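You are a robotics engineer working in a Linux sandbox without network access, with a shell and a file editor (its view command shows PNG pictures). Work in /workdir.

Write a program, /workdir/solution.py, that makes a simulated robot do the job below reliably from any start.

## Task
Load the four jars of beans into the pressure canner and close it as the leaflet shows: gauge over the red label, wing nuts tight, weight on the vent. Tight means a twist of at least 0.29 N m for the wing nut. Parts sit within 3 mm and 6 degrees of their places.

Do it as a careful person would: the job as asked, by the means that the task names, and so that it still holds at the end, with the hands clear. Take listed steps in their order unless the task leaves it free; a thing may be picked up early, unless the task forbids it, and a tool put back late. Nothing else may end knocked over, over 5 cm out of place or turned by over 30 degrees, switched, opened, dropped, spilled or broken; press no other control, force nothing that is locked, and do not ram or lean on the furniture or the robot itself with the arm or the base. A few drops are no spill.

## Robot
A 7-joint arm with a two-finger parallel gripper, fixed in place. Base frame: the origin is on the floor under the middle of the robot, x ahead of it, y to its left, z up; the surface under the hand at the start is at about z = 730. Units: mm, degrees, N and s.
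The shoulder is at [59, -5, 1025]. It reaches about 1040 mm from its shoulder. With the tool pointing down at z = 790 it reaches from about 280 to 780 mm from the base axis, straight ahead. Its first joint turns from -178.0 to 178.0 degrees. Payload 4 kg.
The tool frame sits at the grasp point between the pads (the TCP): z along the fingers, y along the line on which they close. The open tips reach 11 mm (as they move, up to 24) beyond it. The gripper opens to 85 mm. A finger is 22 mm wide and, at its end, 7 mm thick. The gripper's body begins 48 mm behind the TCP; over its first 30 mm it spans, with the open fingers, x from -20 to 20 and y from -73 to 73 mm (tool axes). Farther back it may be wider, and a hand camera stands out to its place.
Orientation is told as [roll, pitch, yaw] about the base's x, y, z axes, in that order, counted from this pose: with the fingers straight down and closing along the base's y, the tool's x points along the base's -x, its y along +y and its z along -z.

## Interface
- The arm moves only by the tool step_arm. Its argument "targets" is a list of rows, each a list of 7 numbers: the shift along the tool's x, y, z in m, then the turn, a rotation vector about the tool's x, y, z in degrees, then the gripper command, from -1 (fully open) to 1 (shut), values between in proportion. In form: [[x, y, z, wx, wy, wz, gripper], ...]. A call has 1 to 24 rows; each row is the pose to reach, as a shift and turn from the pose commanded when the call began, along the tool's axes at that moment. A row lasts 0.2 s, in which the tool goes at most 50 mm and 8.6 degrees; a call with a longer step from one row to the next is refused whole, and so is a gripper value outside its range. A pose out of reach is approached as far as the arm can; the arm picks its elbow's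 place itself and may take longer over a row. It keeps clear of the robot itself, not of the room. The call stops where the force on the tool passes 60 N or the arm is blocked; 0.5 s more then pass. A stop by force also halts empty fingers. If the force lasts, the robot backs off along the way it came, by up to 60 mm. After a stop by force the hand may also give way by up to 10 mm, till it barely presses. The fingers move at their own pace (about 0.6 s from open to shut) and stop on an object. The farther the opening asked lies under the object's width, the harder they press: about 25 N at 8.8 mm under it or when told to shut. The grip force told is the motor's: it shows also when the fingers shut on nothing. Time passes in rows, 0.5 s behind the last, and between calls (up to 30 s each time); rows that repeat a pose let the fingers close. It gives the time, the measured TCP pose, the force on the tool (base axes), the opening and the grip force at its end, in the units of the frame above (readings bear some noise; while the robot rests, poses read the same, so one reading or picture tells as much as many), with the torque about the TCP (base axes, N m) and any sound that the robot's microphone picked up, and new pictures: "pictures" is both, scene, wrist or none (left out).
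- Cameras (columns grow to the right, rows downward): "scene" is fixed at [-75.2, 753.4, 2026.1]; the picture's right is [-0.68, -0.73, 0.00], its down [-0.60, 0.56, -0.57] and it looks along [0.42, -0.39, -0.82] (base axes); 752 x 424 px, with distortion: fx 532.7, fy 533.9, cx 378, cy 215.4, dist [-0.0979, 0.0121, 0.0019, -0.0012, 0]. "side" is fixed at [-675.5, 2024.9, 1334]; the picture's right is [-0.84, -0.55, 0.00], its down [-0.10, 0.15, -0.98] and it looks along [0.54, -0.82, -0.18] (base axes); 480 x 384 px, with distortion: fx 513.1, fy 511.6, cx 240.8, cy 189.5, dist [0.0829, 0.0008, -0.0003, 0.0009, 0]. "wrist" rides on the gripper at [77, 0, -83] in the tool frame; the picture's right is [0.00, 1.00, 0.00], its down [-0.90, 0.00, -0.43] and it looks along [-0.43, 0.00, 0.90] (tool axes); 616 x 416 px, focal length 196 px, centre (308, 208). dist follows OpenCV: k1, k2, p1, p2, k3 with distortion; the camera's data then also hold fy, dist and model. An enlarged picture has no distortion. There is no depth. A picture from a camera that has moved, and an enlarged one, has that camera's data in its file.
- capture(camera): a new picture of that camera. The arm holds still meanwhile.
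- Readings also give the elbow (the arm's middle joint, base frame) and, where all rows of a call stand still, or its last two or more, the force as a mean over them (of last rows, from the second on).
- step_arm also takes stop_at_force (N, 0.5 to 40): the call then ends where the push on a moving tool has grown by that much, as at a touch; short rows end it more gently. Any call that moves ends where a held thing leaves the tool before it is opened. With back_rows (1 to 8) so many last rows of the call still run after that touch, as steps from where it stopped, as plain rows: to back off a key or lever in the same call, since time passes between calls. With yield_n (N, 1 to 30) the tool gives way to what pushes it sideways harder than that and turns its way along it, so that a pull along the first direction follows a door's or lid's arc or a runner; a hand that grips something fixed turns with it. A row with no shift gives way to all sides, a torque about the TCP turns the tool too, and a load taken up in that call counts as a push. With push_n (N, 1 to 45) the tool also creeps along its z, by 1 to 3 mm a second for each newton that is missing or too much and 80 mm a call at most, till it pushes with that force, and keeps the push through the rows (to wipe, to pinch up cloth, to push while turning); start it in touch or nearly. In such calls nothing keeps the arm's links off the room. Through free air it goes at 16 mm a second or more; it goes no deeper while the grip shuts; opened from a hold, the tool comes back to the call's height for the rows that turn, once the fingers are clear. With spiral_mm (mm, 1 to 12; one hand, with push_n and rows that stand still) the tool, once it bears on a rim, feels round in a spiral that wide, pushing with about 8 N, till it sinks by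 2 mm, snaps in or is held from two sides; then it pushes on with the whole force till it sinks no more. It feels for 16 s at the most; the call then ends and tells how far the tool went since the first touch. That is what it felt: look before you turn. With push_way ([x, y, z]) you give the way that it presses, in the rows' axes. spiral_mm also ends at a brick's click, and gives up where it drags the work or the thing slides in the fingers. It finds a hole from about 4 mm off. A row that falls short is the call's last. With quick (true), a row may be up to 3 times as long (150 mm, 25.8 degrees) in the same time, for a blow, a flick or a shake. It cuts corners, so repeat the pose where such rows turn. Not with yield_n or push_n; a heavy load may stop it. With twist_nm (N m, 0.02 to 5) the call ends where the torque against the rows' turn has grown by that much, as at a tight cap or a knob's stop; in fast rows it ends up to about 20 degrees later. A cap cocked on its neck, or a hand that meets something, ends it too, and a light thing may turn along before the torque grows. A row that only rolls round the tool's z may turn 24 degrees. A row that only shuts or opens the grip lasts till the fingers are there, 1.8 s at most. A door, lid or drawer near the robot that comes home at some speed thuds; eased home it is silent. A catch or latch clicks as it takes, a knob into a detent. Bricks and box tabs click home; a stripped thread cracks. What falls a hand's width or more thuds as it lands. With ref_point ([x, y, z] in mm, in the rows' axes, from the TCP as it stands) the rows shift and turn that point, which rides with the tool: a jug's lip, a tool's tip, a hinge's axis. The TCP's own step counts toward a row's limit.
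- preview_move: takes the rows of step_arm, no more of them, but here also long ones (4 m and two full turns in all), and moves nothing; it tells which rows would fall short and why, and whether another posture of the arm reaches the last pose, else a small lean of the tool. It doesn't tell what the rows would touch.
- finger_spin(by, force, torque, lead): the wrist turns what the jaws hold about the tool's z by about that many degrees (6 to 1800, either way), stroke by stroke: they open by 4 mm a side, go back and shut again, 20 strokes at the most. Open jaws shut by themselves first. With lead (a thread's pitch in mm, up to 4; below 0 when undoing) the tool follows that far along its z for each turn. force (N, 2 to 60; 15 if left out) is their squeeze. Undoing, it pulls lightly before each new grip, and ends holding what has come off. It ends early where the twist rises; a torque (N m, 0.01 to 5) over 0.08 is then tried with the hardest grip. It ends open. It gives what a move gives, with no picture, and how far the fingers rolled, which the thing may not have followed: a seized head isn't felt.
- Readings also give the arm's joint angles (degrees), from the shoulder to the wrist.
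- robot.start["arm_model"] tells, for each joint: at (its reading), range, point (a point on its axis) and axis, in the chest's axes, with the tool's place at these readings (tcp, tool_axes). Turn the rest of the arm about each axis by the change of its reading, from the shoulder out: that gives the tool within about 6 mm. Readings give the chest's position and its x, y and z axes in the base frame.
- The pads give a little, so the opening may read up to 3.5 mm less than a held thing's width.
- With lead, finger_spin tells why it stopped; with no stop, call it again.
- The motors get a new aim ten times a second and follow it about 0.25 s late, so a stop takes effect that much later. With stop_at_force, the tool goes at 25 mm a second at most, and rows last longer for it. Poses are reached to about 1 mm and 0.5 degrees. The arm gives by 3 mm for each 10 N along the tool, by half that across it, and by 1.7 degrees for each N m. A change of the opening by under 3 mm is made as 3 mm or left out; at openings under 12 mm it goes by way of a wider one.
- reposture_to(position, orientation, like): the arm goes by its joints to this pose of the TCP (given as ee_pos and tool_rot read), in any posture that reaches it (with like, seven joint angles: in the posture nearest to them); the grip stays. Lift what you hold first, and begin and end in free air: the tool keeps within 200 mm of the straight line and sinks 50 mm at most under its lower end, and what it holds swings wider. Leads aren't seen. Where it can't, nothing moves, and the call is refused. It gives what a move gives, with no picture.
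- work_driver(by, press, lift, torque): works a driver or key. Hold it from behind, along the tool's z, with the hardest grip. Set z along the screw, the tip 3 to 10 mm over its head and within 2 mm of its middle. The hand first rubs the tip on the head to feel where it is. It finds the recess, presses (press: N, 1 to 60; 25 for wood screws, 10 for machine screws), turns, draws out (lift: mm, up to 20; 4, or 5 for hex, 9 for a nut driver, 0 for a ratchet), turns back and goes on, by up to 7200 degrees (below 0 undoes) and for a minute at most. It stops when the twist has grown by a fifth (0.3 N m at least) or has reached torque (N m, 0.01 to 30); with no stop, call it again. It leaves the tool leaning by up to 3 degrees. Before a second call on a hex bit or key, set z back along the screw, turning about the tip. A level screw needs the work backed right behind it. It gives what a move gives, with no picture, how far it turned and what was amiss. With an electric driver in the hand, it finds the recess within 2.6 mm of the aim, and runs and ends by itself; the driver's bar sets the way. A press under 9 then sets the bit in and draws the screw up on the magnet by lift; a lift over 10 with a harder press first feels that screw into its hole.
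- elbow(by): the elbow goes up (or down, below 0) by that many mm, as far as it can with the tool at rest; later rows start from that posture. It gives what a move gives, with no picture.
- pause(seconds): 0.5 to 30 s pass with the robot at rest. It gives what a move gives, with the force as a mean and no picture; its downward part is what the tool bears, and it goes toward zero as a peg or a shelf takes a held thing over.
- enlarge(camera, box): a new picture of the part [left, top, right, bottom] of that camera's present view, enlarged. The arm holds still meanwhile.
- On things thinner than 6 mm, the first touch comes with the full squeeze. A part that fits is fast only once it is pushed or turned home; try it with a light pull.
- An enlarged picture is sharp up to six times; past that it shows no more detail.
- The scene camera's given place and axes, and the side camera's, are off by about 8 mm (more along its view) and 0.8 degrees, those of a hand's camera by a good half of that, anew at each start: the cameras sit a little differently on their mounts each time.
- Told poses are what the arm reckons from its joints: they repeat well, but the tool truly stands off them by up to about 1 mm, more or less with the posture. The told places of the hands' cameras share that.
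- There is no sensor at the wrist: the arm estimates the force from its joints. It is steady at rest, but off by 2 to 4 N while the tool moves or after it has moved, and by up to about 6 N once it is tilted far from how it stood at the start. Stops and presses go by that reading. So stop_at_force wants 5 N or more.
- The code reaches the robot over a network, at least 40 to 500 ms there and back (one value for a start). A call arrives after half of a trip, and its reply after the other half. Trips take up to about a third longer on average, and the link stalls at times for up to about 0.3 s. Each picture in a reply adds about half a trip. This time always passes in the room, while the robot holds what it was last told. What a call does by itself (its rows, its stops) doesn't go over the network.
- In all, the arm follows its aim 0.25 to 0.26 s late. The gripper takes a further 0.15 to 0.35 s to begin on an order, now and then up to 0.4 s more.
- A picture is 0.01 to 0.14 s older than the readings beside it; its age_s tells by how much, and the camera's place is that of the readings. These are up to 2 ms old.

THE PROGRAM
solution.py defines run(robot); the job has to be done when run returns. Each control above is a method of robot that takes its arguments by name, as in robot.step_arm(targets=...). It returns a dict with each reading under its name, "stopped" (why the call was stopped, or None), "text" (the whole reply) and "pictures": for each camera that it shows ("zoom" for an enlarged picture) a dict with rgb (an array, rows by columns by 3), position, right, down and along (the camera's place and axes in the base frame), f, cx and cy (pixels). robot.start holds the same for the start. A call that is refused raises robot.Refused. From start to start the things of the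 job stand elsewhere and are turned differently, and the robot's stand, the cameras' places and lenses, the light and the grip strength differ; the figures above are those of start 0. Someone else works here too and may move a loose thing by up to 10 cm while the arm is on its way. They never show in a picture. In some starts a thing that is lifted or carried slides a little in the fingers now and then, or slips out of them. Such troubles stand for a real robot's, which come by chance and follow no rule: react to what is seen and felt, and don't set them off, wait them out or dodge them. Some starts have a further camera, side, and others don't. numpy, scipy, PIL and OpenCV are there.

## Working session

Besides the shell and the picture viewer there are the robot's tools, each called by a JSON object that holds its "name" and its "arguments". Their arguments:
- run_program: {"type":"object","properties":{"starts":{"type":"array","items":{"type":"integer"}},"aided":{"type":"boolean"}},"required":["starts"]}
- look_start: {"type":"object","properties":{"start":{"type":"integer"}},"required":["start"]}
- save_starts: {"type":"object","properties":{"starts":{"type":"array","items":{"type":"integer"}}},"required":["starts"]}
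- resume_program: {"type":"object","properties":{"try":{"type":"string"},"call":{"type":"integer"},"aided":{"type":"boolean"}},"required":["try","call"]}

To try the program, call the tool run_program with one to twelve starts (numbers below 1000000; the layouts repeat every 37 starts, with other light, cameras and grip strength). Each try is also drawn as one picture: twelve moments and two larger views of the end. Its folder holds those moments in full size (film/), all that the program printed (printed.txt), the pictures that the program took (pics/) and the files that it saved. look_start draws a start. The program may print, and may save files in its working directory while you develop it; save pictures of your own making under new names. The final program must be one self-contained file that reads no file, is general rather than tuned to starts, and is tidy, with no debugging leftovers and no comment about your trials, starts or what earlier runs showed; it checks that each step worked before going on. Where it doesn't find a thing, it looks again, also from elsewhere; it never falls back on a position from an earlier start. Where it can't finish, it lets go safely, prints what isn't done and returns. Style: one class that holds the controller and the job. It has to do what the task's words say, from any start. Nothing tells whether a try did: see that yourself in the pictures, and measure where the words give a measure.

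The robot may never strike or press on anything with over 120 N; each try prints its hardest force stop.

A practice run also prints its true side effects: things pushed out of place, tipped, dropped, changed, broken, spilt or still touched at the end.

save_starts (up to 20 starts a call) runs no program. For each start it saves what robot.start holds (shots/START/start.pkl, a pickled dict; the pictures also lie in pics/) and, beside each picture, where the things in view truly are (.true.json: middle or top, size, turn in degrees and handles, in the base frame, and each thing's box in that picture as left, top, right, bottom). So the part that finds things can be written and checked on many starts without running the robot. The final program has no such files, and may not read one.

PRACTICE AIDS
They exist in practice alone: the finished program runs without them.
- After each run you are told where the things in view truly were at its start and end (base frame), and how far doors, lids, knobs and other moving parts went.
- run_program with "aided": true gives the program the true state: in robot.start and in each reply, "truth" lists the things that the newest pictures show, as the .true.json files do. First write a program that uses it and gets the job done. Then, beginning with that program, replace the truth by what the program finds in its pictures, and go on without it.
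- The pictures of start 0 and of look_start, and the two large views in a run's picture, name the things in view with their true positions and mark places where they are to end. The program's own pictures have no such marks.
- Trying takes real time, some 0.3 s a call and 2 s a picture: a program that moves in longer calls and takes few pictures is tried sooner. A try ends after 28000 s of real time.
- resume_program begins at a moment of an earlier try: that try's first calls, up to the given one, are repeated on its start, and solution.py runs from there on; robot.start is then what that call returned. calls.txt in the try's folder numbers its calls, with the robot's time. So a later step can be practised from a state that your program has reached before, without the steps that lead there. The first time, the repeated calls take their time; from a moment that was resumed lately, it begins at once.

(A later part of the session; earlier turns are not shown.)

```bash
cd /workdir; sed -n 420,850p solution.py
```

```text
    def moment(self, hand, mass):
        """What the shoulder bears, in kg mm, with this mass in the hand."""
        return 3.14 * self.radius(hand @ pose(HAND_LENGTH * UP)) + (1.21 + mass) * self.radius(hand)

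    def within_reach(self, hand, point):
        """This hand pose, leant toward the robot about a point as far as the arm needs it."""
        axis = toward(bearing(point - self.shoulder) - 90)
        for angle in np.arange(0, 60, .5):
            leant = pose(point, lean=angle * axis) @ pose(-point) @ hand
            reach, bend, _ = self.posture(leant)
            if reach <= MAX_REACH and bend <= MAX_BEND:
                break
        return leant

    def follow(self, path, **guard):
        """Run through these hand poses; tell whether nothing stopped the arm."""
        grip = float(np.clip(1 - 2 * self.opening / 85, -1, 1))
        for first in range(0, len(path), 22):
            rows = []
            for hand in path[first:first + 22]:
                shift, turn = gap(self.hand, hand)
                rows.append([*map(float, np.r_[shift / 1000, turn] * [1, -1, -1, 1, -1, -1]), grip])
            if not self.note(self.robot.step_arm(targets=rows, pictures="none", **guard)):
                return False
            if not alike(self.hand, hand, 25, 12):
                raise RuntimeError("the arm fell short of a pose")
        return True

    def pivot(self):
        """The frame that is kept on course, as the hand sees it: its own, or that of a held thing."""
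        if not self.held:
            return EYE
        return pose(-MODELS[self.held.kind].top * UP) if self.held.tipped else np.linalg.inv(self.grasp)

    def move(self, goal, stride=45., **guard):
        """Glide to a hand pose; tell whether nothing stopped the arm."""
        ends, pivot = [self.hand, goal], self.pivot()
        (start, yaw, lean), (end, end_yaw, end_lean) = (split(hand @ pivot) for hand in ends)
        sides = [self.azimuth(hand) + wrap(split(hand)[1] - self.azimuth(hand)) for hand in ends]
        turn = sides[1] - sides[0] + wrap(end_yaw - yaw - sides[1] + sides[0])
        first, last = (np.array([np.hypot(*p[:2]), bearing(p), p[2]])
                       for p in (start - self.shoulder, end - self.shoulder))
        count = 1
        while True:
            path = []
            for part in np.arange(1, count + 1) / count:
                part -= .1 * np.sin(2 * np.pi * part)
                radius, azimuth, height = first + part * (last - first)
                point = self.shoulder + radius * toward(azimuth) + height * UP
                frame = pose(point, yaw + part * turn, lean + part * (end_lean - lean))
                path.append(self.within_reach(frame @ np.linalg.inv(pivot), point))
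            steps = np.linalg.norm([gap(*pair) for pair in zip([self.hand] + path, path)], axis=2)
            haste = max((steps / [stride, 7.5]).max(), abs(turn) / 7.5 / count)
            if haste <= 1 or count > 100:
                return self.follow(path, **guard)
            count = int(count * haste) + 1

    def go(self, goal, stride=45.):
        """Glide to a hand pose through free air. Something that comes off the fingers halts the arm once."""
        for _ in range(3):
            arrived = self.move(goal, stride)
            self.check_hold()
            if arrived:
                return
            if "held thing" not in self.reading["stopped"]:
                break
        raise RuntimeError("the arm was stopped on its way")

    def descend(self, goal, force=7., stride=8.):
        """Go down to a hand pose, stopping at a touch; a stop counts once it comes twice in one place."""
        for _ in range(4):
            height = self.hand[2, 3]
            arrived = self.move(goal, stride, stop_at_force=force)
            self.check_hold()
            if arrived or height - self.hand[2, 3] < 1:
                break
        return arrived

    def holding(self):
        return bool(self.held) and self.reading["width"] > self.held.width - 8

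    def check_hold(self):
        if self.held and not self.holding():
            raise RuntimeError("the " + self.held.kind + " slipped out of the fingers")

    def headroom(self):
        """The height at which the pivot passes over everything on the table."""
        tops = [thing.frame[2, 3] + MODELS[thing.kind].top for thing in self.things if thing is not self.held]
        return max([self.table + MODELS["pot"].top, *tops]) + 45

    def travel(self, goal):
        """Go to a hand pose by a way that passes over everything on the table."""
        ends, pivot = [self.hand, goal], self.pivot()
        way = []
        if apart(self.hand @ pivot, goal @ pivot) > 15 or np.linalg.norm(gap(*ends)[1]) > 12:
            tops = [raised(hand, max(0., self.headroom() - (hand @ pivot)[2, 3])) for hand in ends]
            inner = []
            for hand in tops:
                radius = self.radius(hand @ pivot)
                shift = (np.clip(radius, 400, 520) - radius) * toward(self.azimuth(hand @ pivot))
                inner.append(pose(shift) @ hand)
            swing = np.linalg.norm(gap(*tops)[1]) > 40
            way = [tops[0], *(inner if swing else []), tops[1]]
        stride = 20. if self.held and MODELS[self.held.kind].mass > .5 else 45.
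        for hand in way:
            if not any(alike(hand, other, 8, 3) for other in (self.hand, goal)):
                self.go(hand, stride)
        self.go(goal, stride)

    def set_opening(self, width):
        """Drive the fingers to this opening and give the opening that they reach."""
        self.opening = width
        grip = float(np.clip(1 - 2 * width / 85, -1, 1))
        self.note(self.robot.step_arm(targets=[[0, 0, 0, 0, 0, 0, grip]] * 2, pictures="none"))
        return self.reading["width"]

    def straighten(self, hand):
        """Go to a hand pose in free air, with the elbow brought straight up."""
        reach, bend, twist = self.posture(hand)
        like = [float(angle) for angle in (self.azimuth(hand), 15, 0, 85, 0, bend, twist)]
        turn = Rotation.from_matrix((hand @ pose(yaw=180.))[:3, :3]).as_euler("xyz", degrees=True)
        try:
            self.note(self.robot.reposture_to(
                position=hand[:3, 3].tolist(), orientation=turn.tolist(), like=like))
        except self.robot.Refused:
            self.travel(hand)

    def rise(self):
        """Take the hand up, well clear of everything on the table, as far as the arm gets."""
        height = self.headroom() + 60 - self.hand[2, 3]
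        if height > 5:
            with contextlib.suppress(RuntimeError):
                self.go(raised(self.hand, height), 20)

    def keep_posture(self):
        """With an empty hand: bring the elbow up again if it has swung aside, or the wrist has flipped."""
        angles = self.reading["joint angles"]
        if abs(angles[2]) > 35 or angles[5] < 10:
            self.rise()
            self.straighten(self.outlook(self.hand[:3, 3]))

    # --------------------------------------------------------------- camera

    @staticmethod
    def told_camera(picture):
        camera = pose(picture["position"])
        axes = np.array([picture[axis] for axis in ("right", "down", "along")]).T
        camera[:3, :3] = Rotation.from_matrix(axes).as_matrix()
        return camera

    def snap(self, point=None, radius=None):
        """A picture of the hand camera: all that it sees, or enlarged around a point.

        The camera's told place stands a little off the arm's readings; these are made to agree with it.
        """
        if point is None:
            picture = self.robot.capture(camera="wrist")["pictures"]["wrist"]
        else:
            whole = self.robot.start["pictures"]["wrist"]
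            size = np.array(whole["rgb"].shape[1::-1])
            seen = apply(np.linalg.inv(self.hand @ self.mount @ self.mount_error), point)
            depth = max(seen[2], 1.)
            half = size / 2 * np.clip(2 * whole["f"] * radius / depth / size[1], 1 / 6, .98)
            middle = np.clip([whole["cx"], whole["cy"]] + whole["f"] * seen[:2] / depth, half, size - half)
            box = [int(round(edge)) for edge in (*(middle - half), *(middle + half))]
            picture = self.robot.enlarge(camera="wrist", box=box)["pictures"]["zoom"]
        view = self.make_view(picture, self.reading["width"])
        self.offsets.append(view.hand[:3, 3] - self.reading["ee_pos"])
        self.hand = view.hand
        return view

    def make_view(self, picture, opening):
        camera = self.told_camera(picture)
        shades = cv2.GaussianBlur(np.log(picture["rgb"].astype(np.float32) + 25), (0, 0), .8)
        view = SimpleNamespace(rgb=picture["rgb"], shades=shades, tensor=edge_tensor(shades), camera=camera,
                               focal=picture["f"], centre=np.array([picture["cx"], picture["cy"]]) - .5,
                               hand=camera @ np.linalg.inv(self.mount), clear=np.zeros(shades.shape[:2], np.uint8))
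        view.clear[3:-3, 3:-3] = 1
        for block in hand_blocks(opening)[:7]:
            corners = self.project(view, apply(view.hand, block)).astype(np.int32)
            cv2.fillConvexPoly(view.clear, cv2.convexHull(corners), 0)
        return view

    def viewpoint(self, point, distance, side, slant, lift=0.):
        """The hand pose that shows a point from this distance, lift degrees over the picture's middle.

        The camera stands at the bearing side from the point, counted from straight away from the
        robot, and its line of sight to the point slants from the vertical.
        """
        sight = apply(self.mount, distance * np.array([0, -np.sin(np.radians(lift)), np.cos(np.radians(lift))]))
        own_slant = np.degrees(np.arctan2(*(self.mount[[0, 2], 3] - sight[[0, 2]])))
        hand = (pose(point, bearing(point - self.shoulder) + side)
                @ pose(lean=(0, slant - own_slant, 0)) @ pose(-sight))
        return self.within_reach(hand, point)

    def outlook(self, place):
        """The hand pose that looks straight down on a place, or as near to it as suits the arm."""
        point = np.clip(self.radius(pose(place)), 380, 680) * toward(self.azimuth(pose(place)))
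        return self.viewpoint(point + [*self.shoulder[:2], self.table], 470, 0, 0, 5)

    def look_down(self, place):
        self.keep_posture()
        self.travel(self.outlook(place))

    # ---------------------------------------------------------------- sight

    def project(self, view, points, mount_error=None):
        camera = view.camera @ (self.mount_error if mount_error is None else mount_error)
        seen = (points - camera[:3, 3]) @ camera[:3, :3]
        return view.centre + view.focal * seen[..., :2] / np.maximum(seen[..., 2:], 1.)

    @staticmethod
    def scale(view, kind, frame):
        """Pixels for each mm at a thing."""
        return view.focal / max(apply(np.linalg.inv(view.camera) @ frame, MODELS[kind].middle * UP)[2], 30.)

    def profiles(self, view, edges, frame, reach):
        """The picture along the normals of model edges, up to reach pixels to either side."""
        pixels = self.project(view, apply(frame, edges[:, :3]))
        along = self.project(view, apply(frame, edges[:, :3] + .1 * np.cross(edges[:, 3:6], edges[:, 6:9]))) - pixels
        normals = along[:, ::-1] * [1, -1] / (np.linalg.norm(along, axis=1)[:, None] + 1e-9)
        offsets = np.linspace(-reach, reach, 2 * int(np.clip(2 * reach, 3, 16)) + 1)
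        tensor = sample(view.tensor, pixels[:, None] + offsets[:, None] * normals[:, None], cv2.INTER_CUBIC)
        across, down = normals.T[..., None]
        aligned = tensor[..., 0] * (across ** 2 - down ** 2) + tensor[..., 1] * 2 * across * down
        clear = sample(view.clear, pixels[None], cv2.INTER_NEAREST)[0] > 0
        agreement = aligned.mean(1) / (np.abs(tensor[..., 2]).mean(1) + FAINT_EDGE * min(1, 1.5 / reach))
        return SimpleNamespace(pixels=pixels, normals=normals, offsets=offsets, clear=clear,
                               strength=np.sqrt(np.maximum(aligned, 0)), agreement=agreement * clear)

    @staticmethod
    def facing(kind, view, frame):
        """The model's sharp edges, and those of its soft ones that lie on its outline."""
        edges = MODELS[kind].edges
        rays = apply(np.linalg.inv(frame), view.camera[:3, 3]) - edges[:, :3]
        return edges[(edges[:, 9] == 0) | ((rays * edges[:, 3:6]).sum(1) * (rays * edges[:, 6:9]).sum(1) < 0)]

    def visible(self, kind, view, frame, traced=None):
        """The model's edges, or traced ones, that neither the thing itself nor a thing of another kind hides."""
        edges = self.facing(kind, view, frame) if traced is None else traced
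        places = apply(frame, edges[:, :3])
        rays = view.camera[:3, 3] - places
        rays /= np.linalg.norm(rays, axis=1)[:, None]
        points = places[:, None] + np.r_[2:12:2, 12:170:6][:, None] * rays[:, None]
        screens = [(kind, frame)] * (traced is None) + [
            (thing.kind, thing.frame) for thing in self.things
            if thing.kind != kind and not (MODELS[kind].fixed and thing.seated)
            and apart(thing.frame, frame) < MODELS[kind].extent + MODELS[thing.kind].extent]
        shown = np.ones(len(edges), bool)
        for other, place in screens:
            shown[shown] = clearance(MODELS[other].solids, apply(np.linalg.inv(place), points[shown])).min(1) > -.2
        return edges[shown]

    def in_view(self, kind, view, frame):
        return len(self.visible(kind, view, frame)) > .4 * len(self.facing(kind, view, frame))

    def match(self, view, edges, frame, reach):
        """The model edges that have a picture edge nearby, that edge's pixels and its normals."""
        seen = self.profiles(view, edges, frame, reach + 1)
        before, here, after = seen.strength[:, :-2], seen.strength[:, 1:-1], seen.strength[:, 2:]
        offsets = seen.offsets[1:-1]
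        peaks = np.sqrt(here) * (here >= before) * (here > after) * (here ** 2 > FAINT_EDGE / 2)
        best = np.arange(len(edges)), np.argmax(peaks * np.exp(-.5 * (offsets / reach) ** 2), axis=1)
        found = seen.clear & (peaks[best] > 0)
        between = (before - after)[best] / np.minimum((before - 2 * here + after)[best], -1e-9) / 2
        shifts = offsets[best[1]] + between * (offsets[1] - offsets[0])
        return edges[found], (seen.pixels + shifts[:, None] * seen.normals)[found], seen.normals[found]

    def fit(self, kind, views, frame, slack=ON_TABLE, pivot=None, mount_slack=(0.,) * 6, spread=4., edges=None):
        """Lay a model's edges, or the given ones, on those in the pictures, starting within spread mm of them.

        slack tells how far the thing may shift and turn along the pivot's axes, and mount_slack
        the same for the camera on its mount.
        """
        slack = np.r_[slack, mount_slack]
        free, prior = np.eye(12)[slack > 0], np.diag(slack[slack > 0] ** -2.)
        pivot = frame if pivot is None else pivot
        within, mount_error = np.linalg.inv(pivot) @ frame, self.mount_error

        def moved(change):
            change = change @ free
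            return (pivot @ pose(change[:3], lean=change[3:6]) @ within,
                    mount_error @ pose(change[6:9], lean=change[9:]))

        def misses(change):
            thing, camera = moved(change)
            return np.concatenate([
                ((self.project(view, apply(thing, rows[:, :3]), camera) - pixels) * normals).sum(1) * 3 / reach
                for view, reach, (rows, pixels, normals) in zip(views, reaches, matches)])

        change = np.zeros(len(free))
        shown = [self.visible(kind, view, frame) if edges is None else edges for view in views]
        if min(map(len, shown)) < 8:
            return frame
        for width in np.geomspace(spread, .4, 7):
            reaches = [max(1.5, width * self.scale(view, kind, frame)) for view in views]
            matches = [self.match(view, rows, frame, reach) for view, rows, reach in zip(views, shown, reaches)]
            miss = misses(change)
            slopes = np.array([misses(change + .01 * axis) - miss for axis in np.eye(len(free))]).T / .01
            step = np.zeros(len(free))
            for _ in range(6):
                weighed = slopes.T / (1 + (miss + slopes @ step) ** 2) * min(1, 40 * len(views) / (len(miss) + 1))
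                step = -np.linalg.solve(weighed @ slopes + prior, weighed @ miss + prior @ change)
            change = change + step
            frame, self.mount_error = moved(change)
        return frame

    def support(self, kind, view, frame):
        """How well a picture bears out a thing at this pose, from 0 to 1."""
        reach = max(1.5, .5 * self.scale(view, kind, frame))
        edges = self.visible(kind, view, frame)
        if len(edges) < 8:
            return 0.
        seen = self.profiles(view, edges, frame, reach)
        return seen.agreement.sum() / max(seen.clear.sum(), .25 * len(self.facing(kind, view, frame)))

    def trace(self, kind, view, frame):
        """A thing's edges as this picture shows them: the model's, each moved onto the nearest picture edge."""
        edges = self.visible(kind, view, frame)
        if len(edges) < 8:
            return edges
        edges, pixels, _ = self.match(view, edges, frame, max(1.5, .5 * self.scale(view, kind, frame)))
        camera = np.linalg.inv(frame) @ view.camera @ self.mount_error
        depth = apply(np.linalg.inv(camera), edges[:, :3])[:, 2:]
        edges[:, :3] = apply(camera, np.hstack([(pixels - view.centre) / view.focal * depth, depth]))
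        return edges

    def likeness(self, view, edges, frame):
        """The share of traced edges that a picture shows just where this pose puts them."""
        if len(edges) < 8:
            return 0.
        found, pixels, normals = self.match(view, edges, frame, 1.5)
        misses = ((self.project(view, apply(frame, found[:, :3])) - pixels) * normals).sum(1)
        return (np.abs(misses) < .7).sum() / len(edges)

    def spots(self, kind, view, frame, span, count):
        """The poses, up to span from this one, where the picture best shows the model's circles."""
        shape = MODELS[kind]
        cell = max(shape.cell, .7 / self.scale(view, kind, frame))
        steps = np.arange(-(span + shape.circles[0][0]) // cell - 3, (span + shape.circles[0][0]) // cell + 5) * cell
        x, y = np.meshgrid(steps, steps)
        blurred = cv2.GaussianBlur(view.shades, (0, 0), max(.3, .5 * cell * self.scale(view, kind, frame)))
        score = 0
        for radius, height in shape.circles:
            pixels = self.project(view, apply(frame, np.dstack([x, y, np.full_like(x, height)])))
            tensor = edge_tensor(sample(blurred, pixels))
            weight = sample(view.clear, pixels, cv2.INTER_NEAREST) / (tensor[..., 2] + FAINT_EDGE)
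            near = np.arange(-(radius // cell) - 2, radius // cell + 3)
            near = near + 1j * near[:, None]
            band = np.exp(-.5 * ((np.abs(near) - radius / cell) / .6) ** 2)
            kernel = band / band.sum() * np.exp(2j * np.angle(near))
            for index, part in enumerate((kernel.real, kernel.imag)):
                score = score + cv2.filter2D(tensor[..., index] * weight, -1, part, borderType=cv2.BORDER_CONSTANT)
        score[np.hypot(x, y) > span] = 0
        found = []
        for _ in range(count):
            best = np.unravel_index(score.argmax(), score.shape)
            if score[best] > .15 * len(shape.circles):
                found.append(frame @ pose((x[best], y[best], 0)))
            score[np.hypot(x - x[best], y - y[best]) < shape.circles[0][0] / 2] = 0
        return found

    def best_turn(self, kind, view, frame):
        """The pose turned about its axis so that the model's edges agree best with the picture."""
        shape = MODELS[kind]
        reach = max(1.5, (1.5 if kind == "rack" else shape.cell) * self.scale(view, kind, frame))
        step = 5 if kind == "nut" else 1.5
        turns = [frame @ pose(yaw=yaw) for yaw in np.arange(-shape.turns / 2, shape.turns / 2 + 1, step)]
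        return max(turns, key=lambda turn: self.profiles(
            view, self.facing(kind, view, turn), turn, reach).agreement.mean())

    def sightings(self, kind, view, frame, span, count=3, depth=0.):
        """Likely poses of a thing within span mm of this one and depth mm of its level, the best first."""
        found = []
        for height in np.arange(-depth, depth + 1, 7):
            for spot in self.spots(kind, view, raised(frame, height), span, count):
                spot = self.fit(kind, [view], self.best_turn(kind, view, spot), (30, 30, depth, 0, 0, 10),
                                spread=1.5 * MODELS[kind].cell)
                found.append((self.support(kind, view, spot), spot))
        return best_first(found)

    def lying(self, kind, view, place, span):
        """Likely poses of a fallen thing with its middle within span mm of a place, the best first.

        The picture is from above. What tells the thing is its tint, and an outline filled with other than wood.
        """
        shape = MODELS[kind]
        middle, cell = np.r_[place[:2], self.table + shape.fallen.height], 1 + shape.top / 30
        tints = tint(view.rgb) - self.white
        foreign = np.float32(view.clear * ~among(tints, self.wood - .2, self.wood + .2))
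        own = np.float32(view.clear * among(tints, *shape.tint))
        shifts, grid = level_grid(span, cell), level_grid(20 * cell, cell)
        moves = self.project(view, middle + shifts) - self.project(view, middle)
        trials = []
        for tilt, roll in shape.fallen.rests:
            rest = pose(yaw=roll, lean=(0, tilt, 0)) @ pose(-shape.top / 2 * UP)
            columns = apply(np.linalg.inv(rest), grid + np.arange(-14, 15, 2)[:, None, None] * UP)
            depth = clearance(shape.solids, columns).min(0)
            body = cap = depth < -1
            if shape.fallen.tinted:
                cap = body & (columns[0, :, 2] > shape.fallen.tinted)
                body = body & ~cap
            parts = (foreign, grid[body]), (foreign, grid[(depth > 3) & (depth < 3 + 2 * cell)]), (own, grid[cap])
            for yaw in range(0, 360, 10):
                bed = pose(middle, yaw)
                inside, outside, tinted = (
                    sample(image, moves[:, None] + self.project(view, apply(bed, thinned(points, 70)))).mean(1)
                    for image, points in parts)
                scores = (inside - outside) * np.sqrt(tinted)
                trials.append((scores.max(), pose(shifts[scores.argmax()]) @ bed @ rest))
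        axis = stations((0, 0, 0), shape.top * UP, 5)
        trials = [(score, frame) for score, frame in trials if self.room(apply(frame, axis), from_above=False) > 3]
        found = [(score, self.settle(kind, view, frame, 2 * cell)) for score, frame in best_first(trials)[:12]]
        return best_first([(score * self.support(kind, view, frame), frame) for score, frame in found
                           if self.in_view(kind, view, frame)])

    def settle(self, kind, view, frame, spread, rise=0.):
        """The pose of a thing that stands or lies near this one, with its slant kept and its height within rise."""
        shape = MODELS[kind]
        return self.fit(kind, [view], frame, (30, 30, rise, 0, 0, 10 * bool(shape.turns or not upright(frame))),
                        pose(apply(frame, shape.top / 2 * UP)), spread=spread)

    def tints(self, view, points):
        """The tints at those of the points that are in view."""
        pixels = self.project(view, points)[None]
        return tint(sample(view.rgb, pixels))[sample(view.clear, pixels, cv2.INTER_NEAREST) > 0] - self.white

    def share(self, view, points, low, high):
        """The share of these points that show a tint in this range."""
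        tints = self.tints(view, points)
```

```bash
cd /workdir; sed -n 850,1230p solution.py
```

```text
        tints = self.tints(view, points)
        return among(tints, low, high).sum() / max(len(tints), len(points) / 3)

    def looks_right(self, kind, view, frame):
        """Whether that place is in view, and what is there has the thing's colour and stands on the table."""
        shape = MODELS[kind]
        around = apply(frame, circle(.8 * shape.extent, 0, 24))
        return (self.in_view(kind, view, frame) and self.share(view, apply(frame, shape.face), *shape.tint) > .5
                and self.share(view, around, self.wood - .2, self.wood + .2) > .2)

    # ------------------------------------------------------- finding things

    def loose(self, kind):
        return [thing for thing in self.things if thing.kind == kind and not thing.seated]

    def seated(self, kind):
        return [thing for thing in self.things if thing.kind == kind and thing.seated]

    def missing(self, kind):
        return MODELS[kind].count - sum(thing.kind == kind for thing in self.things)

    def enlist(self, kind, frame, seated=False):
        self.things.append(SimpleNamespace(kind=kind, frame=frame, home=frame, seated=seated, missed=[]))

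    def close_up(self, kind, frame, margin=0.):
        shape = MODELS[kind]
        if upright(frame):
            return self.snap(apply(frame, shape.middle * UP), shape.extent + margin)
        return self.snap(apply(frame, shape.top / 2 * UP), 1.3 * shape.extent + margin)

    def confirm(self, kind, frame, span=12.):
        """The pose at which an enlarged picture shows a thing near this pose, or None."""
        if not upright(frame):
            return self.measure(kind, frame, 5.)
        found = self.sightings(kind, self.close_up(kind, frame, span / 2), frame, span, 2)
        return found[0][1] if found and found[0][0] > SURE else None

    def table_places(self):
        """Places over which to search the table."""
        for radius, azimuths in ((520, (40, 10, 70, -20, 100, -50)), (380, (-35, -5, 25, 55, 85)),
                                 (680, (85, 55, 25, -5, -35))):
            for azimuth in azimuths:
                yield self.shoulder + radius * toward(azimuth)

    def find_pot(self):
        """Find the pot, and from pictures all around it the camera's true seat on the hand."""
        for index, place in enumerate(self.table_places()):
            (self.travel if index else self.straighten)(self.outlook(place))
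            view = self.snap()
            found = self.sightings("pot", view, pose([*view.camera[:2, 3], self.table]), 480, 1, 14)
            if found and found[0][0] > SURE and self.calibrate(pose([*found[0][1][:2, 3], self.table])):
                return
        raise RuntimeError("the pot was not found")

    def calibrate(self, pot):
        views, places = [], []
        for side, slant, distance in ((-140, 35, 330), (-60, 15, 310), (0, 25, 290), (60, 35, 310), (140, 20, 330)):
            self.travel(self.viewpoint(apply(pot, MODELS["pot"].middle * UP), distance, side, slant, 10))
            view = self.close_up("pot", pot, 10)
            for support, place in self.sightings("pot", view, pot, 50, 1, 21)[:1]:
                if support > SURE:
                    views.append(view)
                    places.append(place[:3, 3] - self.table * UP)
        if len(views) < 4:
            return False
        terms = np.vstack([np.hstack([-view.camera[:3, :3], np.eye(3)[:, :2]]) for view in views])
        answer = np.linalg.lstsq(terms, np.concatenate(places), rcond=None)[0]
        self.mount_error = pose(answer[:3]) @ self.mount_error
        pot = self.best_turn("pot", views[0], pose([*answer[3:], self.table]))
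        rim = apply(pot, MODELS["pot"].face)
        self.white = np.median(np.vstack([self.tints(view, rim) for view in views]), 0)

        def evidence(turn):
            label = apply(turn, LABEL)
            facing = [view for view in views if (view.camera[:3, 3] - label[0]) @ turn[:3, 0] < -20]
            red = max([self.share(view, label, (.6, -.3), (2.5, .4)) for view in facing], default=0)
            return red + sum(self.support("pot", view, turn) for view in views)

        pot = max((pot @ pose(yaw=yaw) for yaw in STUDS), key=evidence)
        pot = self.fit("pot", views, pot, (30, 30, .5, 0, 0, 10), mount_slack=(5, 5, 5, .5, .5, .5))
        if min(self.support("pot", view, pot) for view in views) < SURE:
            self.mount_error, self.white = EYE, np.zeros(2)
            return False
        self.table = pot[2, 3]
        fan = np.vstack([radius * toward(np.arange(-90., 91, 6)) for radius in (150, 180, 210)])
        self.wood = np.median(np.vstack([
            self.tints(view, apply(pose(pot[:3, 3], bearing(view.camera[:3, 3] - pot[:3, 3])), fan))
            for view in views]), 0)
        self.enlist("pot", pot, seated=True)
        return True

    def scan(self, span=480.):
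        """Bring the list of loose things up to date with what the camera shows from here."""
        view = self.snap()
        under = pose([*view.camera[:2, 3], self.table])
        for kind in PARTS:
            shape = MODELS[kind]
            if len(self.seated(kind)) == shape.count:
                continue
            seen = [frame for support, frame in self.sightings(kind, view, under, span, 2 * shape.count + 2)
                    if support > .3 and self.looks_right(kind, view, frame)]
            unseen = [thing for thing in self.loose(kind) if all(apart(thing.frame, frame) > 6 for frame in seen)]
            for frame in seen:
                if any(apart(thing.frame, frame) <= 6 for thing in self.loose(kind)):
                    continue
                frame = self.confirm(kind, frame)
                if frame is None or apart(frame, self.seated("pot")[0].frame) < 120:
                    continue
                near = [thing for thing in self.loose(kind) if apart(thing.frame, frame) < shape.circles[0][0] * 1.8]
                if not near and not self.missing(kind):
                    near = [thing for thing in unseen if apart(thing.frame, frame) < 130]
                if near:
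                    min(near, key=lambda thing: apart(thing.frame, frame)).frame = frame
                elif self.missing(kind):
                    self.enlist(kind, frame)

    def survey(self, kinds):
        """Search the table until all things of these kinds are known."""
        for place in self.table_places():
            if not any(map(self.missing, kinds)):
                return
            self.look_down(place)
            self.scan()
        lacking = [kind for kind in kinds if self.missing(kind)]
        if lacking:
            raise RuntimeError("not found: " + ", ".join(lacking))

    def forget(self, thing):
        self.things = [other for other in self.things if other is not thing]
        self.last_lost = thing.frame

    def add_new(self, kind, frame):
        """List a missing thing at this pose, unless one of its kind is known to be there."""
        if frame is not None and self.missing(kind) and all(
                apart(thing.frame, frame) > 20 for thing in self.things if thing.kind == kind):
            self.enlist(kind, frame)

    def search_canner(self, kind, seat):
        """Look whether a lost thing stands in or on the canner, at the level of its seat."""
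        self.look_down(self.canner().frame[:3, 3])
        if not self.watch_canner():
            self.find_canner()
        frame = self.canner().frame @ seat
        span = 140. if kind == "jar" else 8.
        for support, found in self.sightings(kind, self.close_up(kind, frame, span), frame, span, 5, 7):
            if support > SURE and (kind != "jar" or apart(found, self.canner().frame) < 80):
                self.add_new(kind, found)

    def search(self, kind, seat):
        """Search for a lost thing from where it was lost outward. It may have come to lie on its side."""
        self.set_opening(85)
        if apart(self.last_lost, self.canner().frame) < 170:
            self.search_canner(kind, seat)
        centre = self.canner().frame[:3, 3]
        steps = np.arange(-420, 421, 140)
        for shift in sorted(itertools.product(steps, steps), key=np.linalg.norm):
            place = np.r_[self.last_lost[:2, 3] + shift, self.table]
            if self.missing(kind) and 240 < self.radius(pose(place)) < 950:
                beside = centre + max(200, apart(pose(place), pose(centre))) * toward(bearing(place - centre))
                self.look_down(beside)
                self.scan()
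                if self.missing(kind) and MODELS[kind].fallen:
                    self.add_new(kind, self.find_fallen(kind, place))
        self.survey([kind])

    def find_fallen(self, kind, place):
        """The pose of a fallen thing near this place, from a picture of that part and a closer one, or None."""
        shape = MODELS[kind]
        for span, least in ((80, .8 * shape.fallen.sure), (15, shape.fallen.sure)):
            found = self.lying(kind, self.snap(place, 1.4 * span + .7 * shape.top + 20), place, span)
            if not found or found[0][0] < least:
                return None
            place = apply(found[0][1], shape.top / 2 * UP)
        return found[0][1]

    def canner(self):
        """The part of the canner by which its place is told: the lid once that is on, else the pot."""
        return (self.seated("lid") + self.seated("pot"))[0]

    def watch_canner(self):
        """Make sure of the canner's place; tell whether it could be seen from here."""
        base = self.canner()
        view = self.close_up(base.kind, base.frame)
        frame = self.fit(base.kind, [view], base.frame, (1, 1, 0, 0, 0, .4), spread=2.5)
        if self.support(base.kind, view, frame) < SURE:
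            return False
        self.shift_canner(frame)
        return True

    def shift_canner(self, frame):
        shift = frame @ np.linalg.inv(self.canner().frame)
        for thing in self.things:
            if thing.seated:
                thing.frame = shift @ thing.frame

    def find_canner(self):
        """Look for the canner from beside it, where a held thing does not hide it."""
        base = self.canner()
        radius = self.radius(base.frame)
        aside = np.degrees(np.arccos(np.clip((radius ** 2 + 470 ** 2 - 350 ** 2) / (2 * radius * 470), -1, 1)))
        aside *= 1 if self.azimuth(self.hand) > self.azimuth(base.frame) else -1
        _, yaw, lean = split(self.grasp if self.held else EYE)
        lean = apply(pose(yaw=-yaw), lean)
        for turn in (aside, -aside, .7 * aside, -.7 * aside):
            point = np.r_[self.shoulder[:2], self.table + 390] + 470 * toward(self.azimuth(base.frame) + turn)
            heading = bearing(base.frame[:3, 3] - point) + (80 + lean[1] / 2) * np.sign(turn)
            self.travel(pose(point, heading) @ pose(lean=lean))
            for support, frame in self.sightings(base.kind, self.snap(), base.frame, 200, 2)[:1]:
                frame = self.confirm(base.kind, frame) if support > .35 else None
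                if frame is not None:
                    yaw = wrap(gap(base.frame, frame)[1][2], 120)
                    if apart(base.frame, frame) > 5 or abs(yaw) > 2.5:
                        self.shift_canner(pose(frame[:3, 3], split(base.frame)[1] + yaw))
                    return
        raise RuntimeError("the canner is no longer to be seen")

    # --------------------------------------------------------------- taking

    def room(self, points, mine=None, from_above=True):
        """How near these points come to other things."""
        room = np.inf
        for thing in self.things:
            shape = MODELS[thing.kind]
            near = points[np.hypot(*(points - thing.frame[:3, 3])[:, :2].T) < max(shape.extent, shape.top + 20)]
            if thing is not mine and len(near):
                near = apply(np.linalg.inv(thing.frame), near)
                room = min(room, clearance(shape.solids, near, from_above and upright(thing.frame)).min())
        return room

    def strain(self, hand, opening, rise, mine):
        """How ill a hand pose suits the arm and the things around, also on the way up from it."""
        reach, bend, twist = self.posture(np.array([hand, raised(hand, rise)]))
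        side = wrap(split(hand)[1] - self.azimuth(hand))
        blocks = hand_blocks(opening)
        return (3 * max(0, reach[0] - 720) + .3 * max(0, reach[1] - 715) + .3 * max(0, 290 - reach[0])
                + .5 * max(0, 18 - bend.min()) + 3 * max(0, bend[0] - MAX_BEND)
                + 3 * max(0, max(abs(side), *abs(twist)) - 140)
                + max(0, abs(wrap(twist - side)).max() - 35) + abs(side) / 60
                + squeeze(apply(hand, np.vstack(blocks[2:]))[:, 2].min() - self.table)
                + squeeze(self.room(apply(hand, np.vstack(blocks)), mine)))

    def taking(self, thing, grasp, width):
        """How ill a grasp suits the taking of a thing: by its strain, a blocked view, and having missed before."""
        hand, top = thing.frame @ grasp, apply(thing.frame, MODELS[thing.kind].top * UP)
        sight = stations(apply(hand, CAMERA_PLACE), top, 4)
        return (self.strain(hand, width + GAPE, 20, thing) + squeeze(self.room(sight, thing, from_above=False) - 8)
                + 8 * sum(alike(grasp, other, 30, 25) for other in thing.missed))

    def ready(self, kind):
        """The loose things of a kind to choose from: one that is in the canner, else all that stand upright."""
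        standing = [thing for thing in self.loose(kind) if upright(thing.frame)]
        return [thing for thing in standing if apart(thing.frame, self.canner().frame) < 100] or standing

    def plan(self, kind, seat=None):
        """The loose thing of a kind that is easiest to take and to seat, the grasp and its width."""
        shape = MODELS[kind]
        rolls = sorted(range(-30, 31, 3), key=abs) if kind == "lid" else (0,)
        least, best = np.inf, None

        @functools.cache
        def seating(yaw, pitch, width):
            return 0 if seat is None else self.best_seat(seat, kind, self.grasp_at(shape, yaw, pitch), width)[0]

        for pitch, roll, hold, thing in itertools.product(
                sorted(range(-48, 49, 4), key=abs), rolls, shape.holds, self.ready(kind)):
            cost = (pitch / 8) ** 2 + abs(roll) * 1.5 + hold.cost
            if cost < least:
                cost += seating(hold.yaw % shape.seat_turns, pitch, hold.width)
            if cost < least:
                grasp = self.grasp_at(shape, hold.yaw, pitch, roll)
                cost += self.taking(thing, grasp, hold.width)
                points = apply(grasp, np.vstack(hand_blocks(hold.width + GAPE)))
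                cost += squeeze(np.min(clearance(shape.fittings, points)) + 6)
                cost += .05 * max(0, self.moment(thing.frame @ grasp, shape.mass) - MAX_MOMENT)
            if cost < least:
                least, best = cost, (thing, grasp, hold.width)
        return best

    def best_seat(self, seat, kind, grasp, width):
        """Of the turns at which a thing fits its seat, the cost of the easiest and that turned seat."""
        seats = [seat @ pose(yaw=turn) for turn in range(0, 360, MODELS[kind].seat_turns)]
        costs = [self.strain(self.canner().frame @ turned @ grasp, width + 8, 40, self.held) for turned in seats]
        return min(costs), seats[np.argmin(costs)]

    @staticmethod
    def grasp_at(shape, yaw, pitch, roll=0):
        return pose(shape.grip[0] * UP, yaw) @ pose(lean=(roll, pitch, 0)) @ pose(shape.grip[1] * UP)

    @staticmethod
    def drawn_back(hand, height):
        """The hand pose higher up, in the plane between the pads."""
        return pose(height * (UP - hand[2, 1] * hand[:3, 1])) @ hand

    def measure(self, kind, frame, spread=3.):
        """The pose of a thing that is within a few mm of this one, or None if no picture shows it."""
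        view = self.close_up(kind, frame)
        found = self.settle(kind, view, frame, spread)
        return found if self.support(kind, view, found) > (SURE if upright(frame) else SURE_LYING) else None

    def grip(self, thing, grasp, width):
        """Shut the fingers on a thing, unless it or its neighbours have moved; tell whether it is held."""
        self.set_opening(width + GAPE)
        height = max(55., self.table + 160 - (thing.frame @ grasp)[2, 3])
        self.travel(self.drawn_back(thing.frame @ grasp, height))
        before = [other.frame for other in self.things]
        self.scan(220.)
        frame = self.confirm(thing.kind, thing.frame)
        if frame is None:
            self.forget(thing)
            return False
        thing.frame = frame
        if len(before) != len(self.things) or not all(
                alike(old, other.frame, 8, 15) for old, other in zip(before, self.things)):
            return False
        self.go(self.drawn_back(frame @ grasp, height))
        frame = self.measure(thing.kind, frame) if self.descend(frame @ grasp) else None
        if frame is not None:
            if abs(self.set_opening(0) - width) < 4:
                thing.frame = thing.home = frame
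                self.hold(thing)
                return True
            self.set_opening(width + GAPE)
        thing.missed.append(grasp)
        self.go(self.drawn_back(self.hand, height), 15)
        return False

    def hold(self, thing):
        """Note how a thing sits between the fingers that have just shut on it, and how it looks there."""
        view = self.close_up(thing.kind, thing.frame)
        frame = self.settle(thing.kind, view, thing.frame, 3., rise=2. * MODELS[thing.kind].wide)
        if self.support(thing.kind, view, frame) > SURE_LYING:
            thing.frame = frame
        thing.edges = self.trace(thing.kind, view, thing.frame)
        thing.width, thing.tipped = self.reading["width"], not upright(thing.frame)
        self.held = thing
        self.grasp = thing.first_grasp = np.linalg.inv(thing.frame) @ self.hand

    def let_go(self):
        """Open the fingers and take the hand up from the thing."""
        thing, self.held = self.held, None
        self.set_opening(thing.width + (7 if thing.kind == "jar" else 12))
        self.go(self.drawn_back(self.hand, 60), 12)

    def way_in(self, thing):
        """The best shift over the table that brings a thing nearer to the robot and past the others."""
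        shape = MODELS[thing.kind]
        least, best = np.inf, None
        for turn in range(0, 150, 10):
            step = 10 * toward(self.azimuth(thing.frame) + 110 + turn)
            worst = 0
            for count in range(25):
                frame = pose(count * step) @ thing.frame
                worst = max(worst, count and squeeze(self.room(apply(frame, shape.edges[:, :3]), thing)))
                cost = worst + max(0, self.radius(frame) - shape.farthest + 40) + .5 * count
                if cost < least:
                    least, best = cost, count * step
        return best

    def draw_near(self, kind):
        """Slide a thing that stands too far out for the arm to lift toward the robot; tell whether it tried."""
        far = [thing for thing in self.loose(kind) if self.radius(thing.frame) > MODELS[kind].farthest]
        if not far or np.linalg.norm(self.way_in(far[0])) < 15:
            return False
        if self.grip(*self.plan(kind)):
            self.move(pose(self.way_in(self.held)) @ self.hand, 10, stop_at_force=20)
            self.let_go()
        return True

    def free_sites(self, thing):
        """Level frames on the table where the hand has most room to lean toward their x, with their costs."""
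        known = [other.home[:2, 3] for other in self.things]
        places = {tuple(np.round((first + second) / 60) * 30) for first, second in itertools.product(known, known)}
        sites = []
        for place, yaw in itertools.product(places, range(0, 360, 20)):
            site = pose([*place, self.table], yaw)
            if apart(site, self.canner().frame) < 150:
                continue
            hands = [site @ pose(30 * UP, flip, (0, 45, 0)) for flip in (0, 180)]
            cost = min(self.strain(hand, 70, 60, thing) for hand in hands) + apart(site, thing.frame) / 100
            sites.append((cost + squeeze(self.room(apply(site, level_grid(45, 15)), thing)), site))
        return sorted(sites, key=lambda pair: pair[0])[:40]
```

```bash
cd /workdir; sed -n 1230,1600p solution.py
```

```text
        return sorted(sites, key=lambda pair: pair[0])[:40]

    def plan_turn(self, thing):
        """The grasp for a fallen thing, its width, and the pose at which to put it down.

        That is upright, the hand leaning one way as it takes the thing and the other way as it puts it
        down. Where the arm cannot lean so far, the thing is first laid on its side where it can.
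        """
        shape = MODELS[thing.kind]
        heading, tilt = bearing(thing.frame[:3, 2]), np.linalg.norm(split(thing.frame)[2])
        bedded = np.linalg.inv(pose(apply(thing.frame, shape.top / 2 * UP), heading)) @ thing.frame
        sites = self.free_sites(thing)
        standing = [(cost / 4, site @ pose(shape.top / 2 * UP, 180.) @ pose(lean=(0, -tilt, 0)) @ bedded)
                    for cost, site in sites]
        lying = [(cost + 50, site @ pose(shape.fallen.height * UP, lean=(0, 90 - tilt, 0)) @ bedded)
                 for cost, site in sites]
        least, best = np.inf, None
        for hold, pitch in itertools.product(shape.fallen.holds, range(-45, 46, 5)):
            point, slant = apply(thing.frame, hold.along * UP), np.radians(abs(pitch))
            depth = min(14, (point[2] - self.table - 1.5 - 11 * np.sin(slant)) / np.cos(slant))
            hand = (pose(point, heading + hold.yaw) @ pose(lean=(0, pitch, 0))
                    @ pose((finger_tip(hold.width) - depth) * UP))
            grasp = np.linalg.inv(thing.frame) @ hand
            if abs(grasp[2, 1]) > .1 and tilt > 100:
                continue
            taking = (self.taking(thing, grasp, hold.width) + (pitch / 15) ** 2 + squeeze(
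                clearance(shape.solids, apply(grasp, np.vstack(hand_blocks(hold.width)[6:]))).min() + 6))
            for cost, goal in lying + (standing if grasp[2, 2] > .4 else []):
                cost += taking + (np.linalg.norm(split(goal @ grasp)[2]) / 15) ** 2
                if cost < least:
                    cost += self.strain(goal @ grasp, hold.width + 12, 60, thing)
                if cost < least:
                    least, best = cost, (grasp, hold.width, goal)
        return best

    def stand_up(self, thing):
        grasp, width, goal = self.plan_turn(thing)
        if self.grip(thing, grasp, width):
            thing.home = goal
            self.go(raised(self.hand, 40), 6)
            self.put_down()

    def fetch(self, kind, seat):
        """Take up a loose thing of this kind, in a grasp that suits the seat."""
        shape = MODELS[kind]
        aimed = not shape.wide
        for attempt in range(14):
            self.keep_posture()
            if self.missing(kind):
                self.search(kind, seat)
            if not self.ready(kind):
                self.stand_up(self.loose(kind)[0])
            elif attempt > 5 or not self.draw_near(kind):
                thing, grasp, width = self.plan(kind, seat)
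                if not aimed:
                    self.aim(kind, self.best_seat(seat, kind, grasp, width)[1], grasp)
                    aimed = True
                if self.grip(thing, grasp, width):
                    self.square_up()
                    self.go(raised(self.hand, 40), 6)
                    return
        raise RuntimeError("the " + kind + " could not be taken")

    def square_up(self):
        """Allow for the pads bringing the held thing upright between them."""
        frame = np.linalg.inv(self.grasp)
        middle = apply(frame, MODELS[self.held.kind].grip[0] * UP)
        roll = np.degrees(np.arctan2(frame[1, 2], frame[2, 2]))
        self.grasp = np.linalg.inv(pose(middle, lean=(roll, 0, 0)) @ pose(-middle) @ frame)

    def watch_held(self):
        """Measure anew how the held thing sits in the hand, where it may slide, swing and turn; tell if it could."""
        thing, shape = self.held, MODELS[self.held.kind]
        view = self.close_up(thing.kind, thing.frame)
        before, taken = (view.hand @ np.linalg.inv(grasp) for grasp in (self.grasp, thing.first_grasp))
        pads, play = view.hand @ pose(-shape.grip[1] * UP), 1 if shape.post else 3
        edges = self.visible(thing.kind, view, before, thing.edges)

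        def fitted(start):
            frame = self.fit(thing.kind, [view], start, (play, play / 3, play, 1.5, 4, 4 * bool(shape.turns)), pads,
                             spread=1 + play, edges=edges)
            return self.likeness(view, edges, frame), frame

        unmoved = self.likeness(view, edges, before)
        likeness, after = fitted(before)
        for swing, turn, drop in itertools.product((0, -8, 8, -16, 16, -24, 24), (0, -8, 8), range(11)):
            if max(unmoved, likeness) < .55 and (shape.turns or not turn):
                start = pads @ pose(yaw=turn, lean=(0, swing, 0)) @ np.linalg.inv(pads) @ taken
                other = fitted(raised(start, -play * drop))
                if other[0] > likeness:
                    likeness, after = best_first([other, fitted(other[1])])[0]
        if likeness > max(unmoved + .1, SURE_HELD):
            thing.frame, self.grasp = after, np.linalg.inv(after) @ view.hand
        return max(unmoved, likeness) > SURE_HELD

    def put_down(self):
        """Set the held thing down at its home, which is where it was taken unless another has been chosen."""
        thing = self.held
        for _ in range(2):
            self.watch_held()
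            self.travel(raised(thing.home @ self.grasp, 30))
        self.descend(raised(thing.home @ self.grasp, -15), stride=4.)
        thing.frame = thing.home
        self.let_go()

    def free_hand(self):
        """Put down a held thing; one that has left the fingers is to be searched for."""
        if self.holding():
            with contextlib.suppress(RuntimeError):
                self.put_down()
        if self.held and not self.holding():
            self.forget(self.held)
            self.held = None
        self.rise()

    # -------------------------------------------------------------- placing

    def hover(self, kind, seat):
        """How far over its seat a thing is held while the canner is looked at."""
        return max(MODELS[kind].guide + 23, self.table + 180 - (self.canner().frame @ seat)[2, 3])

    def aim(self, kind, seat, grasp):
        """Bring the hand over a seat, and measure the canner's place from there."""
        for _ in range(3):
            self.travel(raised(self.canner().frame @ seat @ grasp, self.hover(kind, seat)))
            if self.watch_canner():
                return
            self.find_canner()
        raise RuntimeError("the canner could not be measured")

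    def aim_at_post(self, seat):
        """The seat, corrected by a look at its stud or vent while the held thing is drawn back from it."""
        shape = MODELS[self.held.kind]

        def stand_back(height):
            hand = raised(self.canner().frame @ seat @ self.grasp, height)
            return pose(-35 * toward(split(hand)[1])) @ hand

        def post():
            return self.canner().frame @ pose(seat[:3, 3] * [1, 1, 0])

        for _ in range(3):
            self.travel(stand_back(70))
            self.watch_held()
            if shape.post == "stud":
                ear = self.confirm("ear", post())
                if ear is not None:
                    self.shift_canner(pose(ear[:3, 3] - post()[:3, 3]) @ self.canner().frame)
                    break
            elif self.watch_canner():
                break
            self.find_canner()
        else:
            raise RuntimeError("the " + shape.post + " was not to be seen")
        self.go(stand_back(shape.guide + 12), 15)
        view = self.close_up(shape.post, post())
        frame = self.fit("ear", [view], post(), (2, 2, 0, 0, 0, 0), spread=2.) if shape.post == "stud" else post()
        frame = self.fit(shape.post, [view], frame, (.6, .6, 0, 0, 0, 0), spread=1.)
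        return pose(gap(post(), frame)[0]) @ seat

    def seat_held(self, seat):
        """Lower the held thing onto its seat, a pose relative to the canner, and give its pose there."""
        thing, shape = self.held, MODELS[self.held.kind]
        self.watch_held()
        seat = target = self.best_seat(seat, thing.kind, self.grasp, thing.width)[1]
        entry, hover = shape.guide + 8, self.hover(thing.kind, seat)

        def over(height):
            shift = apply(pose(yaw=split(self.hand)[1]), [*offset, height])
            return pose(shift) @ self.canner().frame @ target @ self.grasp

        for attempt, offset in enumerate(SEARCH):
            if attempt % 5 == 0 and shape.post:
                target = self.aim_at_post(seat)
            elif attempt % 5 == 0:
                if shape.wide:
                    self.find_canner()
                    self.travel(over(hover))
                else:
                    self.aim(thing.kind, seat, self.grasp)
                self.watch_held()
                self.go(over(hover), 10)
                self.descend(over(entry))
            self.go(over(entry), 8)
            if not self.watch_held():
                break
            self.go(over(entry - 4), 2)
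            self.descend(over(-3), stride=2.5 if shape.guide < 40 else 8.)
            seen = self.watch_held()
            left = gap(self.canner().frame @ target, thing.frame)[0][2]
            if seen and left < min(3.5, .3 * shape.guide):
                return self.canner().frame @ target
            self.go(raised(self.hand, entry - left), 4)
        raise RuntimeError("the " + thing.kind + " would not go onto its seat")

    def place(self, seat):
        """Seat the held thing, let go of it and see that it stands right; set it right if it is a little off."""
        thing, shape = self.held, MODELS[self.held.kind]
        wanted = self.seat_held(seat)
        yaw = split(thing.frame)[1]
        if shape.seat_turns > 15:
            yaw -= wrap(yaw - split(wanted)[1], shape.seat_turns)
        wanted = pose(wanted[:3, 3], yaw)
        for correction in range(3):
            hand = self.hand
            self.let_go()
            thing.frame = self.measure(thing.kind, wanted, spread=4.)
            if thing.frame is None:
                thing.frame = wanted
                self.forget(thing)
                raise RuntimeError("the " + thing.kind + " was not seen on its seat")
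            if not shape.play or alike(wanted, thing.frame, 1.6, 2.5) or correction == 2 or not self.descend(hand):
                break
            self.set_opening(0)
            self.hold(thing)
            self.go(raised(wanted @ self.grasp, 4), 2)
            self.descend(raised(wanted @ self.grasp, -2), stride=2.5)
        thing.seated = True
        return thing

    def bring(self, kind, seat):
        """Bring a thing of this kind to its seat and leave it there."""
        self.fetch(kind, seat)
        return self.place(seat)

    # ------------------------------------------------------------ wing nuts

    def twist_felt(self):
        """The torque with which the work resists a tightening turn of the hand."""
        return float(np.array(self.reading["ft_torque"]) @ self.hand[:3, 2])

    def roll(self, angle, stride=7.5, **guard):
        """Turn the hand about its own axis; below zero tightens."""
        count = int(np.ceil(abs(angle) / stride))
        return self.follow([self.hand @ pose(yaw=angle * (index + 1) / count) for index in range(count)], **guard)

    def fork(self, nut, side, lifted=False):
        """The hand pose astride a nut, or lifted off it, facing side degrees from straight outward.

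        The more the hand has to lean, the deeper it goes, so that its higher finger still meets a wing.
        """
        length, azimuth = finger_tip(FORK_OPENING), self.azimuth(nut.frame)
        middle = apply(nut.frame, 11.5 * UP)
        lean = split(self.within_reach(pose(middle + (length + 28) * UP, azimuth), middle + 24 * UP))[2]
        slant = np.radians(np.linalg.norm(lean))
        tips = max(nut.frame[2, 3] + 9.5 - 18 * np.sin(slant),
                   self.canner().frame[2, 3] + BOSS_TOP + max(4, 24 * np.sin(slant) - 4))
        back = length + (tips - middle[2]) / np.cos(slant) + lifted * (24 + 20 * slant)
        return pose(middle, azimuth + side, lean) @ pose(back * UP)

    def wing_side(self, nut, near=50.):
        """The side that the fork has to face to pass a nut's wings."""
        return wrap(split(nut.frame)[1] - self.azimuth(nut.frame) - near, 180) + near

    def watch_nut(self, nut):
        """Measure how a nut stands on its stud; tell whether it was where it was thought to be."""
        view = self.close_up("nut", nut.frame)
        frame = self.fit("nut", [view], self.best_turn("nut", view, nut.frame), (.6, .6, .3, 0, 0, 15), spread=3.)
        if self.support("nut", view, frame) > SURE:
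            nut.frame = frame
            return True
        frame = self.confirm("nut", nut.frame, 50)
        if frame is None:
            self.find_canner()
        else:
            self.shift_canner(pose(frame[:3, 3] - nut.frame[:3, 3]) @ self.canner().frame)
            nut.frame = frame
        return False

    def stroke(self, nut, side, idle):
        """Turn the fork from this side to the end of its stroke; tell whether the nut came tight on the way."""
        stride = 3.5 if nut.frame[2, 3] < self.canner().frame[2, 3] + BOSS_TOP + PITCH else 7.5
        while True:
            left = FORK_END + 120 - side - wrap(split(self.hand)[1] - self.azimuth(nut.frame) - side + 120)
            if left > -1 or self.roll(left, stride, twist_nm=.45):
                return False
            felt = []
            while len(felt) < 6 or max(felt[-2:]) > .25 and len(felt) < 20:
                self.roll(-2.5)
                felt.append(self.twist_felt() - idle)
                if felt[-1] > .7 or sum(twist > .55 for twist in felt) > 1:
                    return True

    def tighten(self, nut):
        """Run a wing nut down and tighten it, with the half open fingers astride its wings as a fork."""
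        self.keep_posture()
        self.set_opening(FORK_OPENING)
        idle, approach = [], self.travel
        for _ in range(24):
            side = self.wing_side(nut)
            approach(self.fork(nut, side, lifted=True))
            approach = self.go
            idle.append(self.twist_felt())
            if not self.watch_nut(nut):
                approach = self.travel
                continue
            side = self.wing_side(nut, side)
            self.go(self.fork(nut, side, lifted=True))
            self.descend(self.fork(nut, side), stride=4.)
            if not alike(self.hand, self.fork(nut, side), 4, 5):
                self.go(self.fork(nut, side, lifted=True), 8)
                continue
            idle.append(self.twist_felt())
            tight = self.stroke(nut, side, np.median(idle))
            end = wrap(split(self.hand)[1] - self.azimuth(nut.frame) - side + 120) + side - 120
            seat = self.canner().frame[2, 3] + BOSS_TOP
            height = max(seat, nut.frame[2, 3] - max(0, side - end - FORK_LAG) / 360 * PITCH)
            nut.frame = pose([*nut.frame[:2, 3], height], self.azimuth(nut.frame) + min(side, end + FORK_LAG))
            if tight:
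                self.go(self.fork(nut, end + 20), 8)
            self.go(self.fork(nut, end + 20, lifted=True), 8)
            if tight and height < seat + 4:
                return
        raise RuntimeError("a wing nut did not come tight")

    # -------------------------------------------------------------- the job

    def persist(self, action, *arguments):
        """Carry out an action; after a mishap, free the hand and begin it anew."""
        for mishaps in itertools.count(1):
            try:
                return action(*arguments)
            except (RuntimeError, self.robot.Refused) as mishap:
                self.free_hand()
                if mishaps == 6 or self.held:
                    raise mishap

    def find_things(self):
        self.persist(self.find_pot)
        self.persist(self.survey, PARTS)

    def load_rack(self):
        self.persist(self.bring, "rack", pose(6 * UP, 45.))

    def load_jars(self):
        """Stand the jars in the rack's rings, the farthest first."""
        place, yaw, _ = split(np.linalg.inv(self.canner().frame) @ self.seated("rack")[0].frame)
        rack = pose([*place[:2] / 2, 14], 45 + wrap(yaw - 45, 90) / 2)
        rings = [rack @ pose(60 * toward(at), at) for at in (0., 90., 180., 270.)]
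        for ring_seat in sorted(rings, key=lambda seat: -self.radius(self.canner().frame @ seat)):
            self.persist(self.bring, "jar", ring_seat)

    def put_lid_on(self):
        self.persist(self.bring, "lid", pose(138 * UP))

    def fasten_nuts(self):
        for at in STUDS:
            nut = self.persist(self.bring, "nut", pose(STUD_CIRCLE * toward(at) + 23 * UP))
            self.persist(self.tighten, nut)

    def put_weight_on(self):
        self.persist(self.bring, "weight", pose([VENT, 0, 35]))

    def work(self):
        """Do the steps in the leaflet's order and leave the hand clear; tell what is not done."""
        steps = [("finding the parts", self.find_things), ("rack in the pot", self.load_rack),
                 ("jars in the rack", self.load_jars), ("lid on, gauge over the label", self.put_lid_on),
                 ("wing nuts tight", self.fasten_nuts), ("weight on the vent", self.put_weight_on)]
        try:
            while steps:
                steps[0][1]()
                del steps[0]
        except Exception as trouble:
            print("Not done: " + "; ".join(name for name, _ in steps) + ". Cause: " + str(trouble))
        with contextlib.suppress(RuntimeError, self.robot.Refused):
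            self.free_hand()


def run(robot):
    Canner(robot).work()
```

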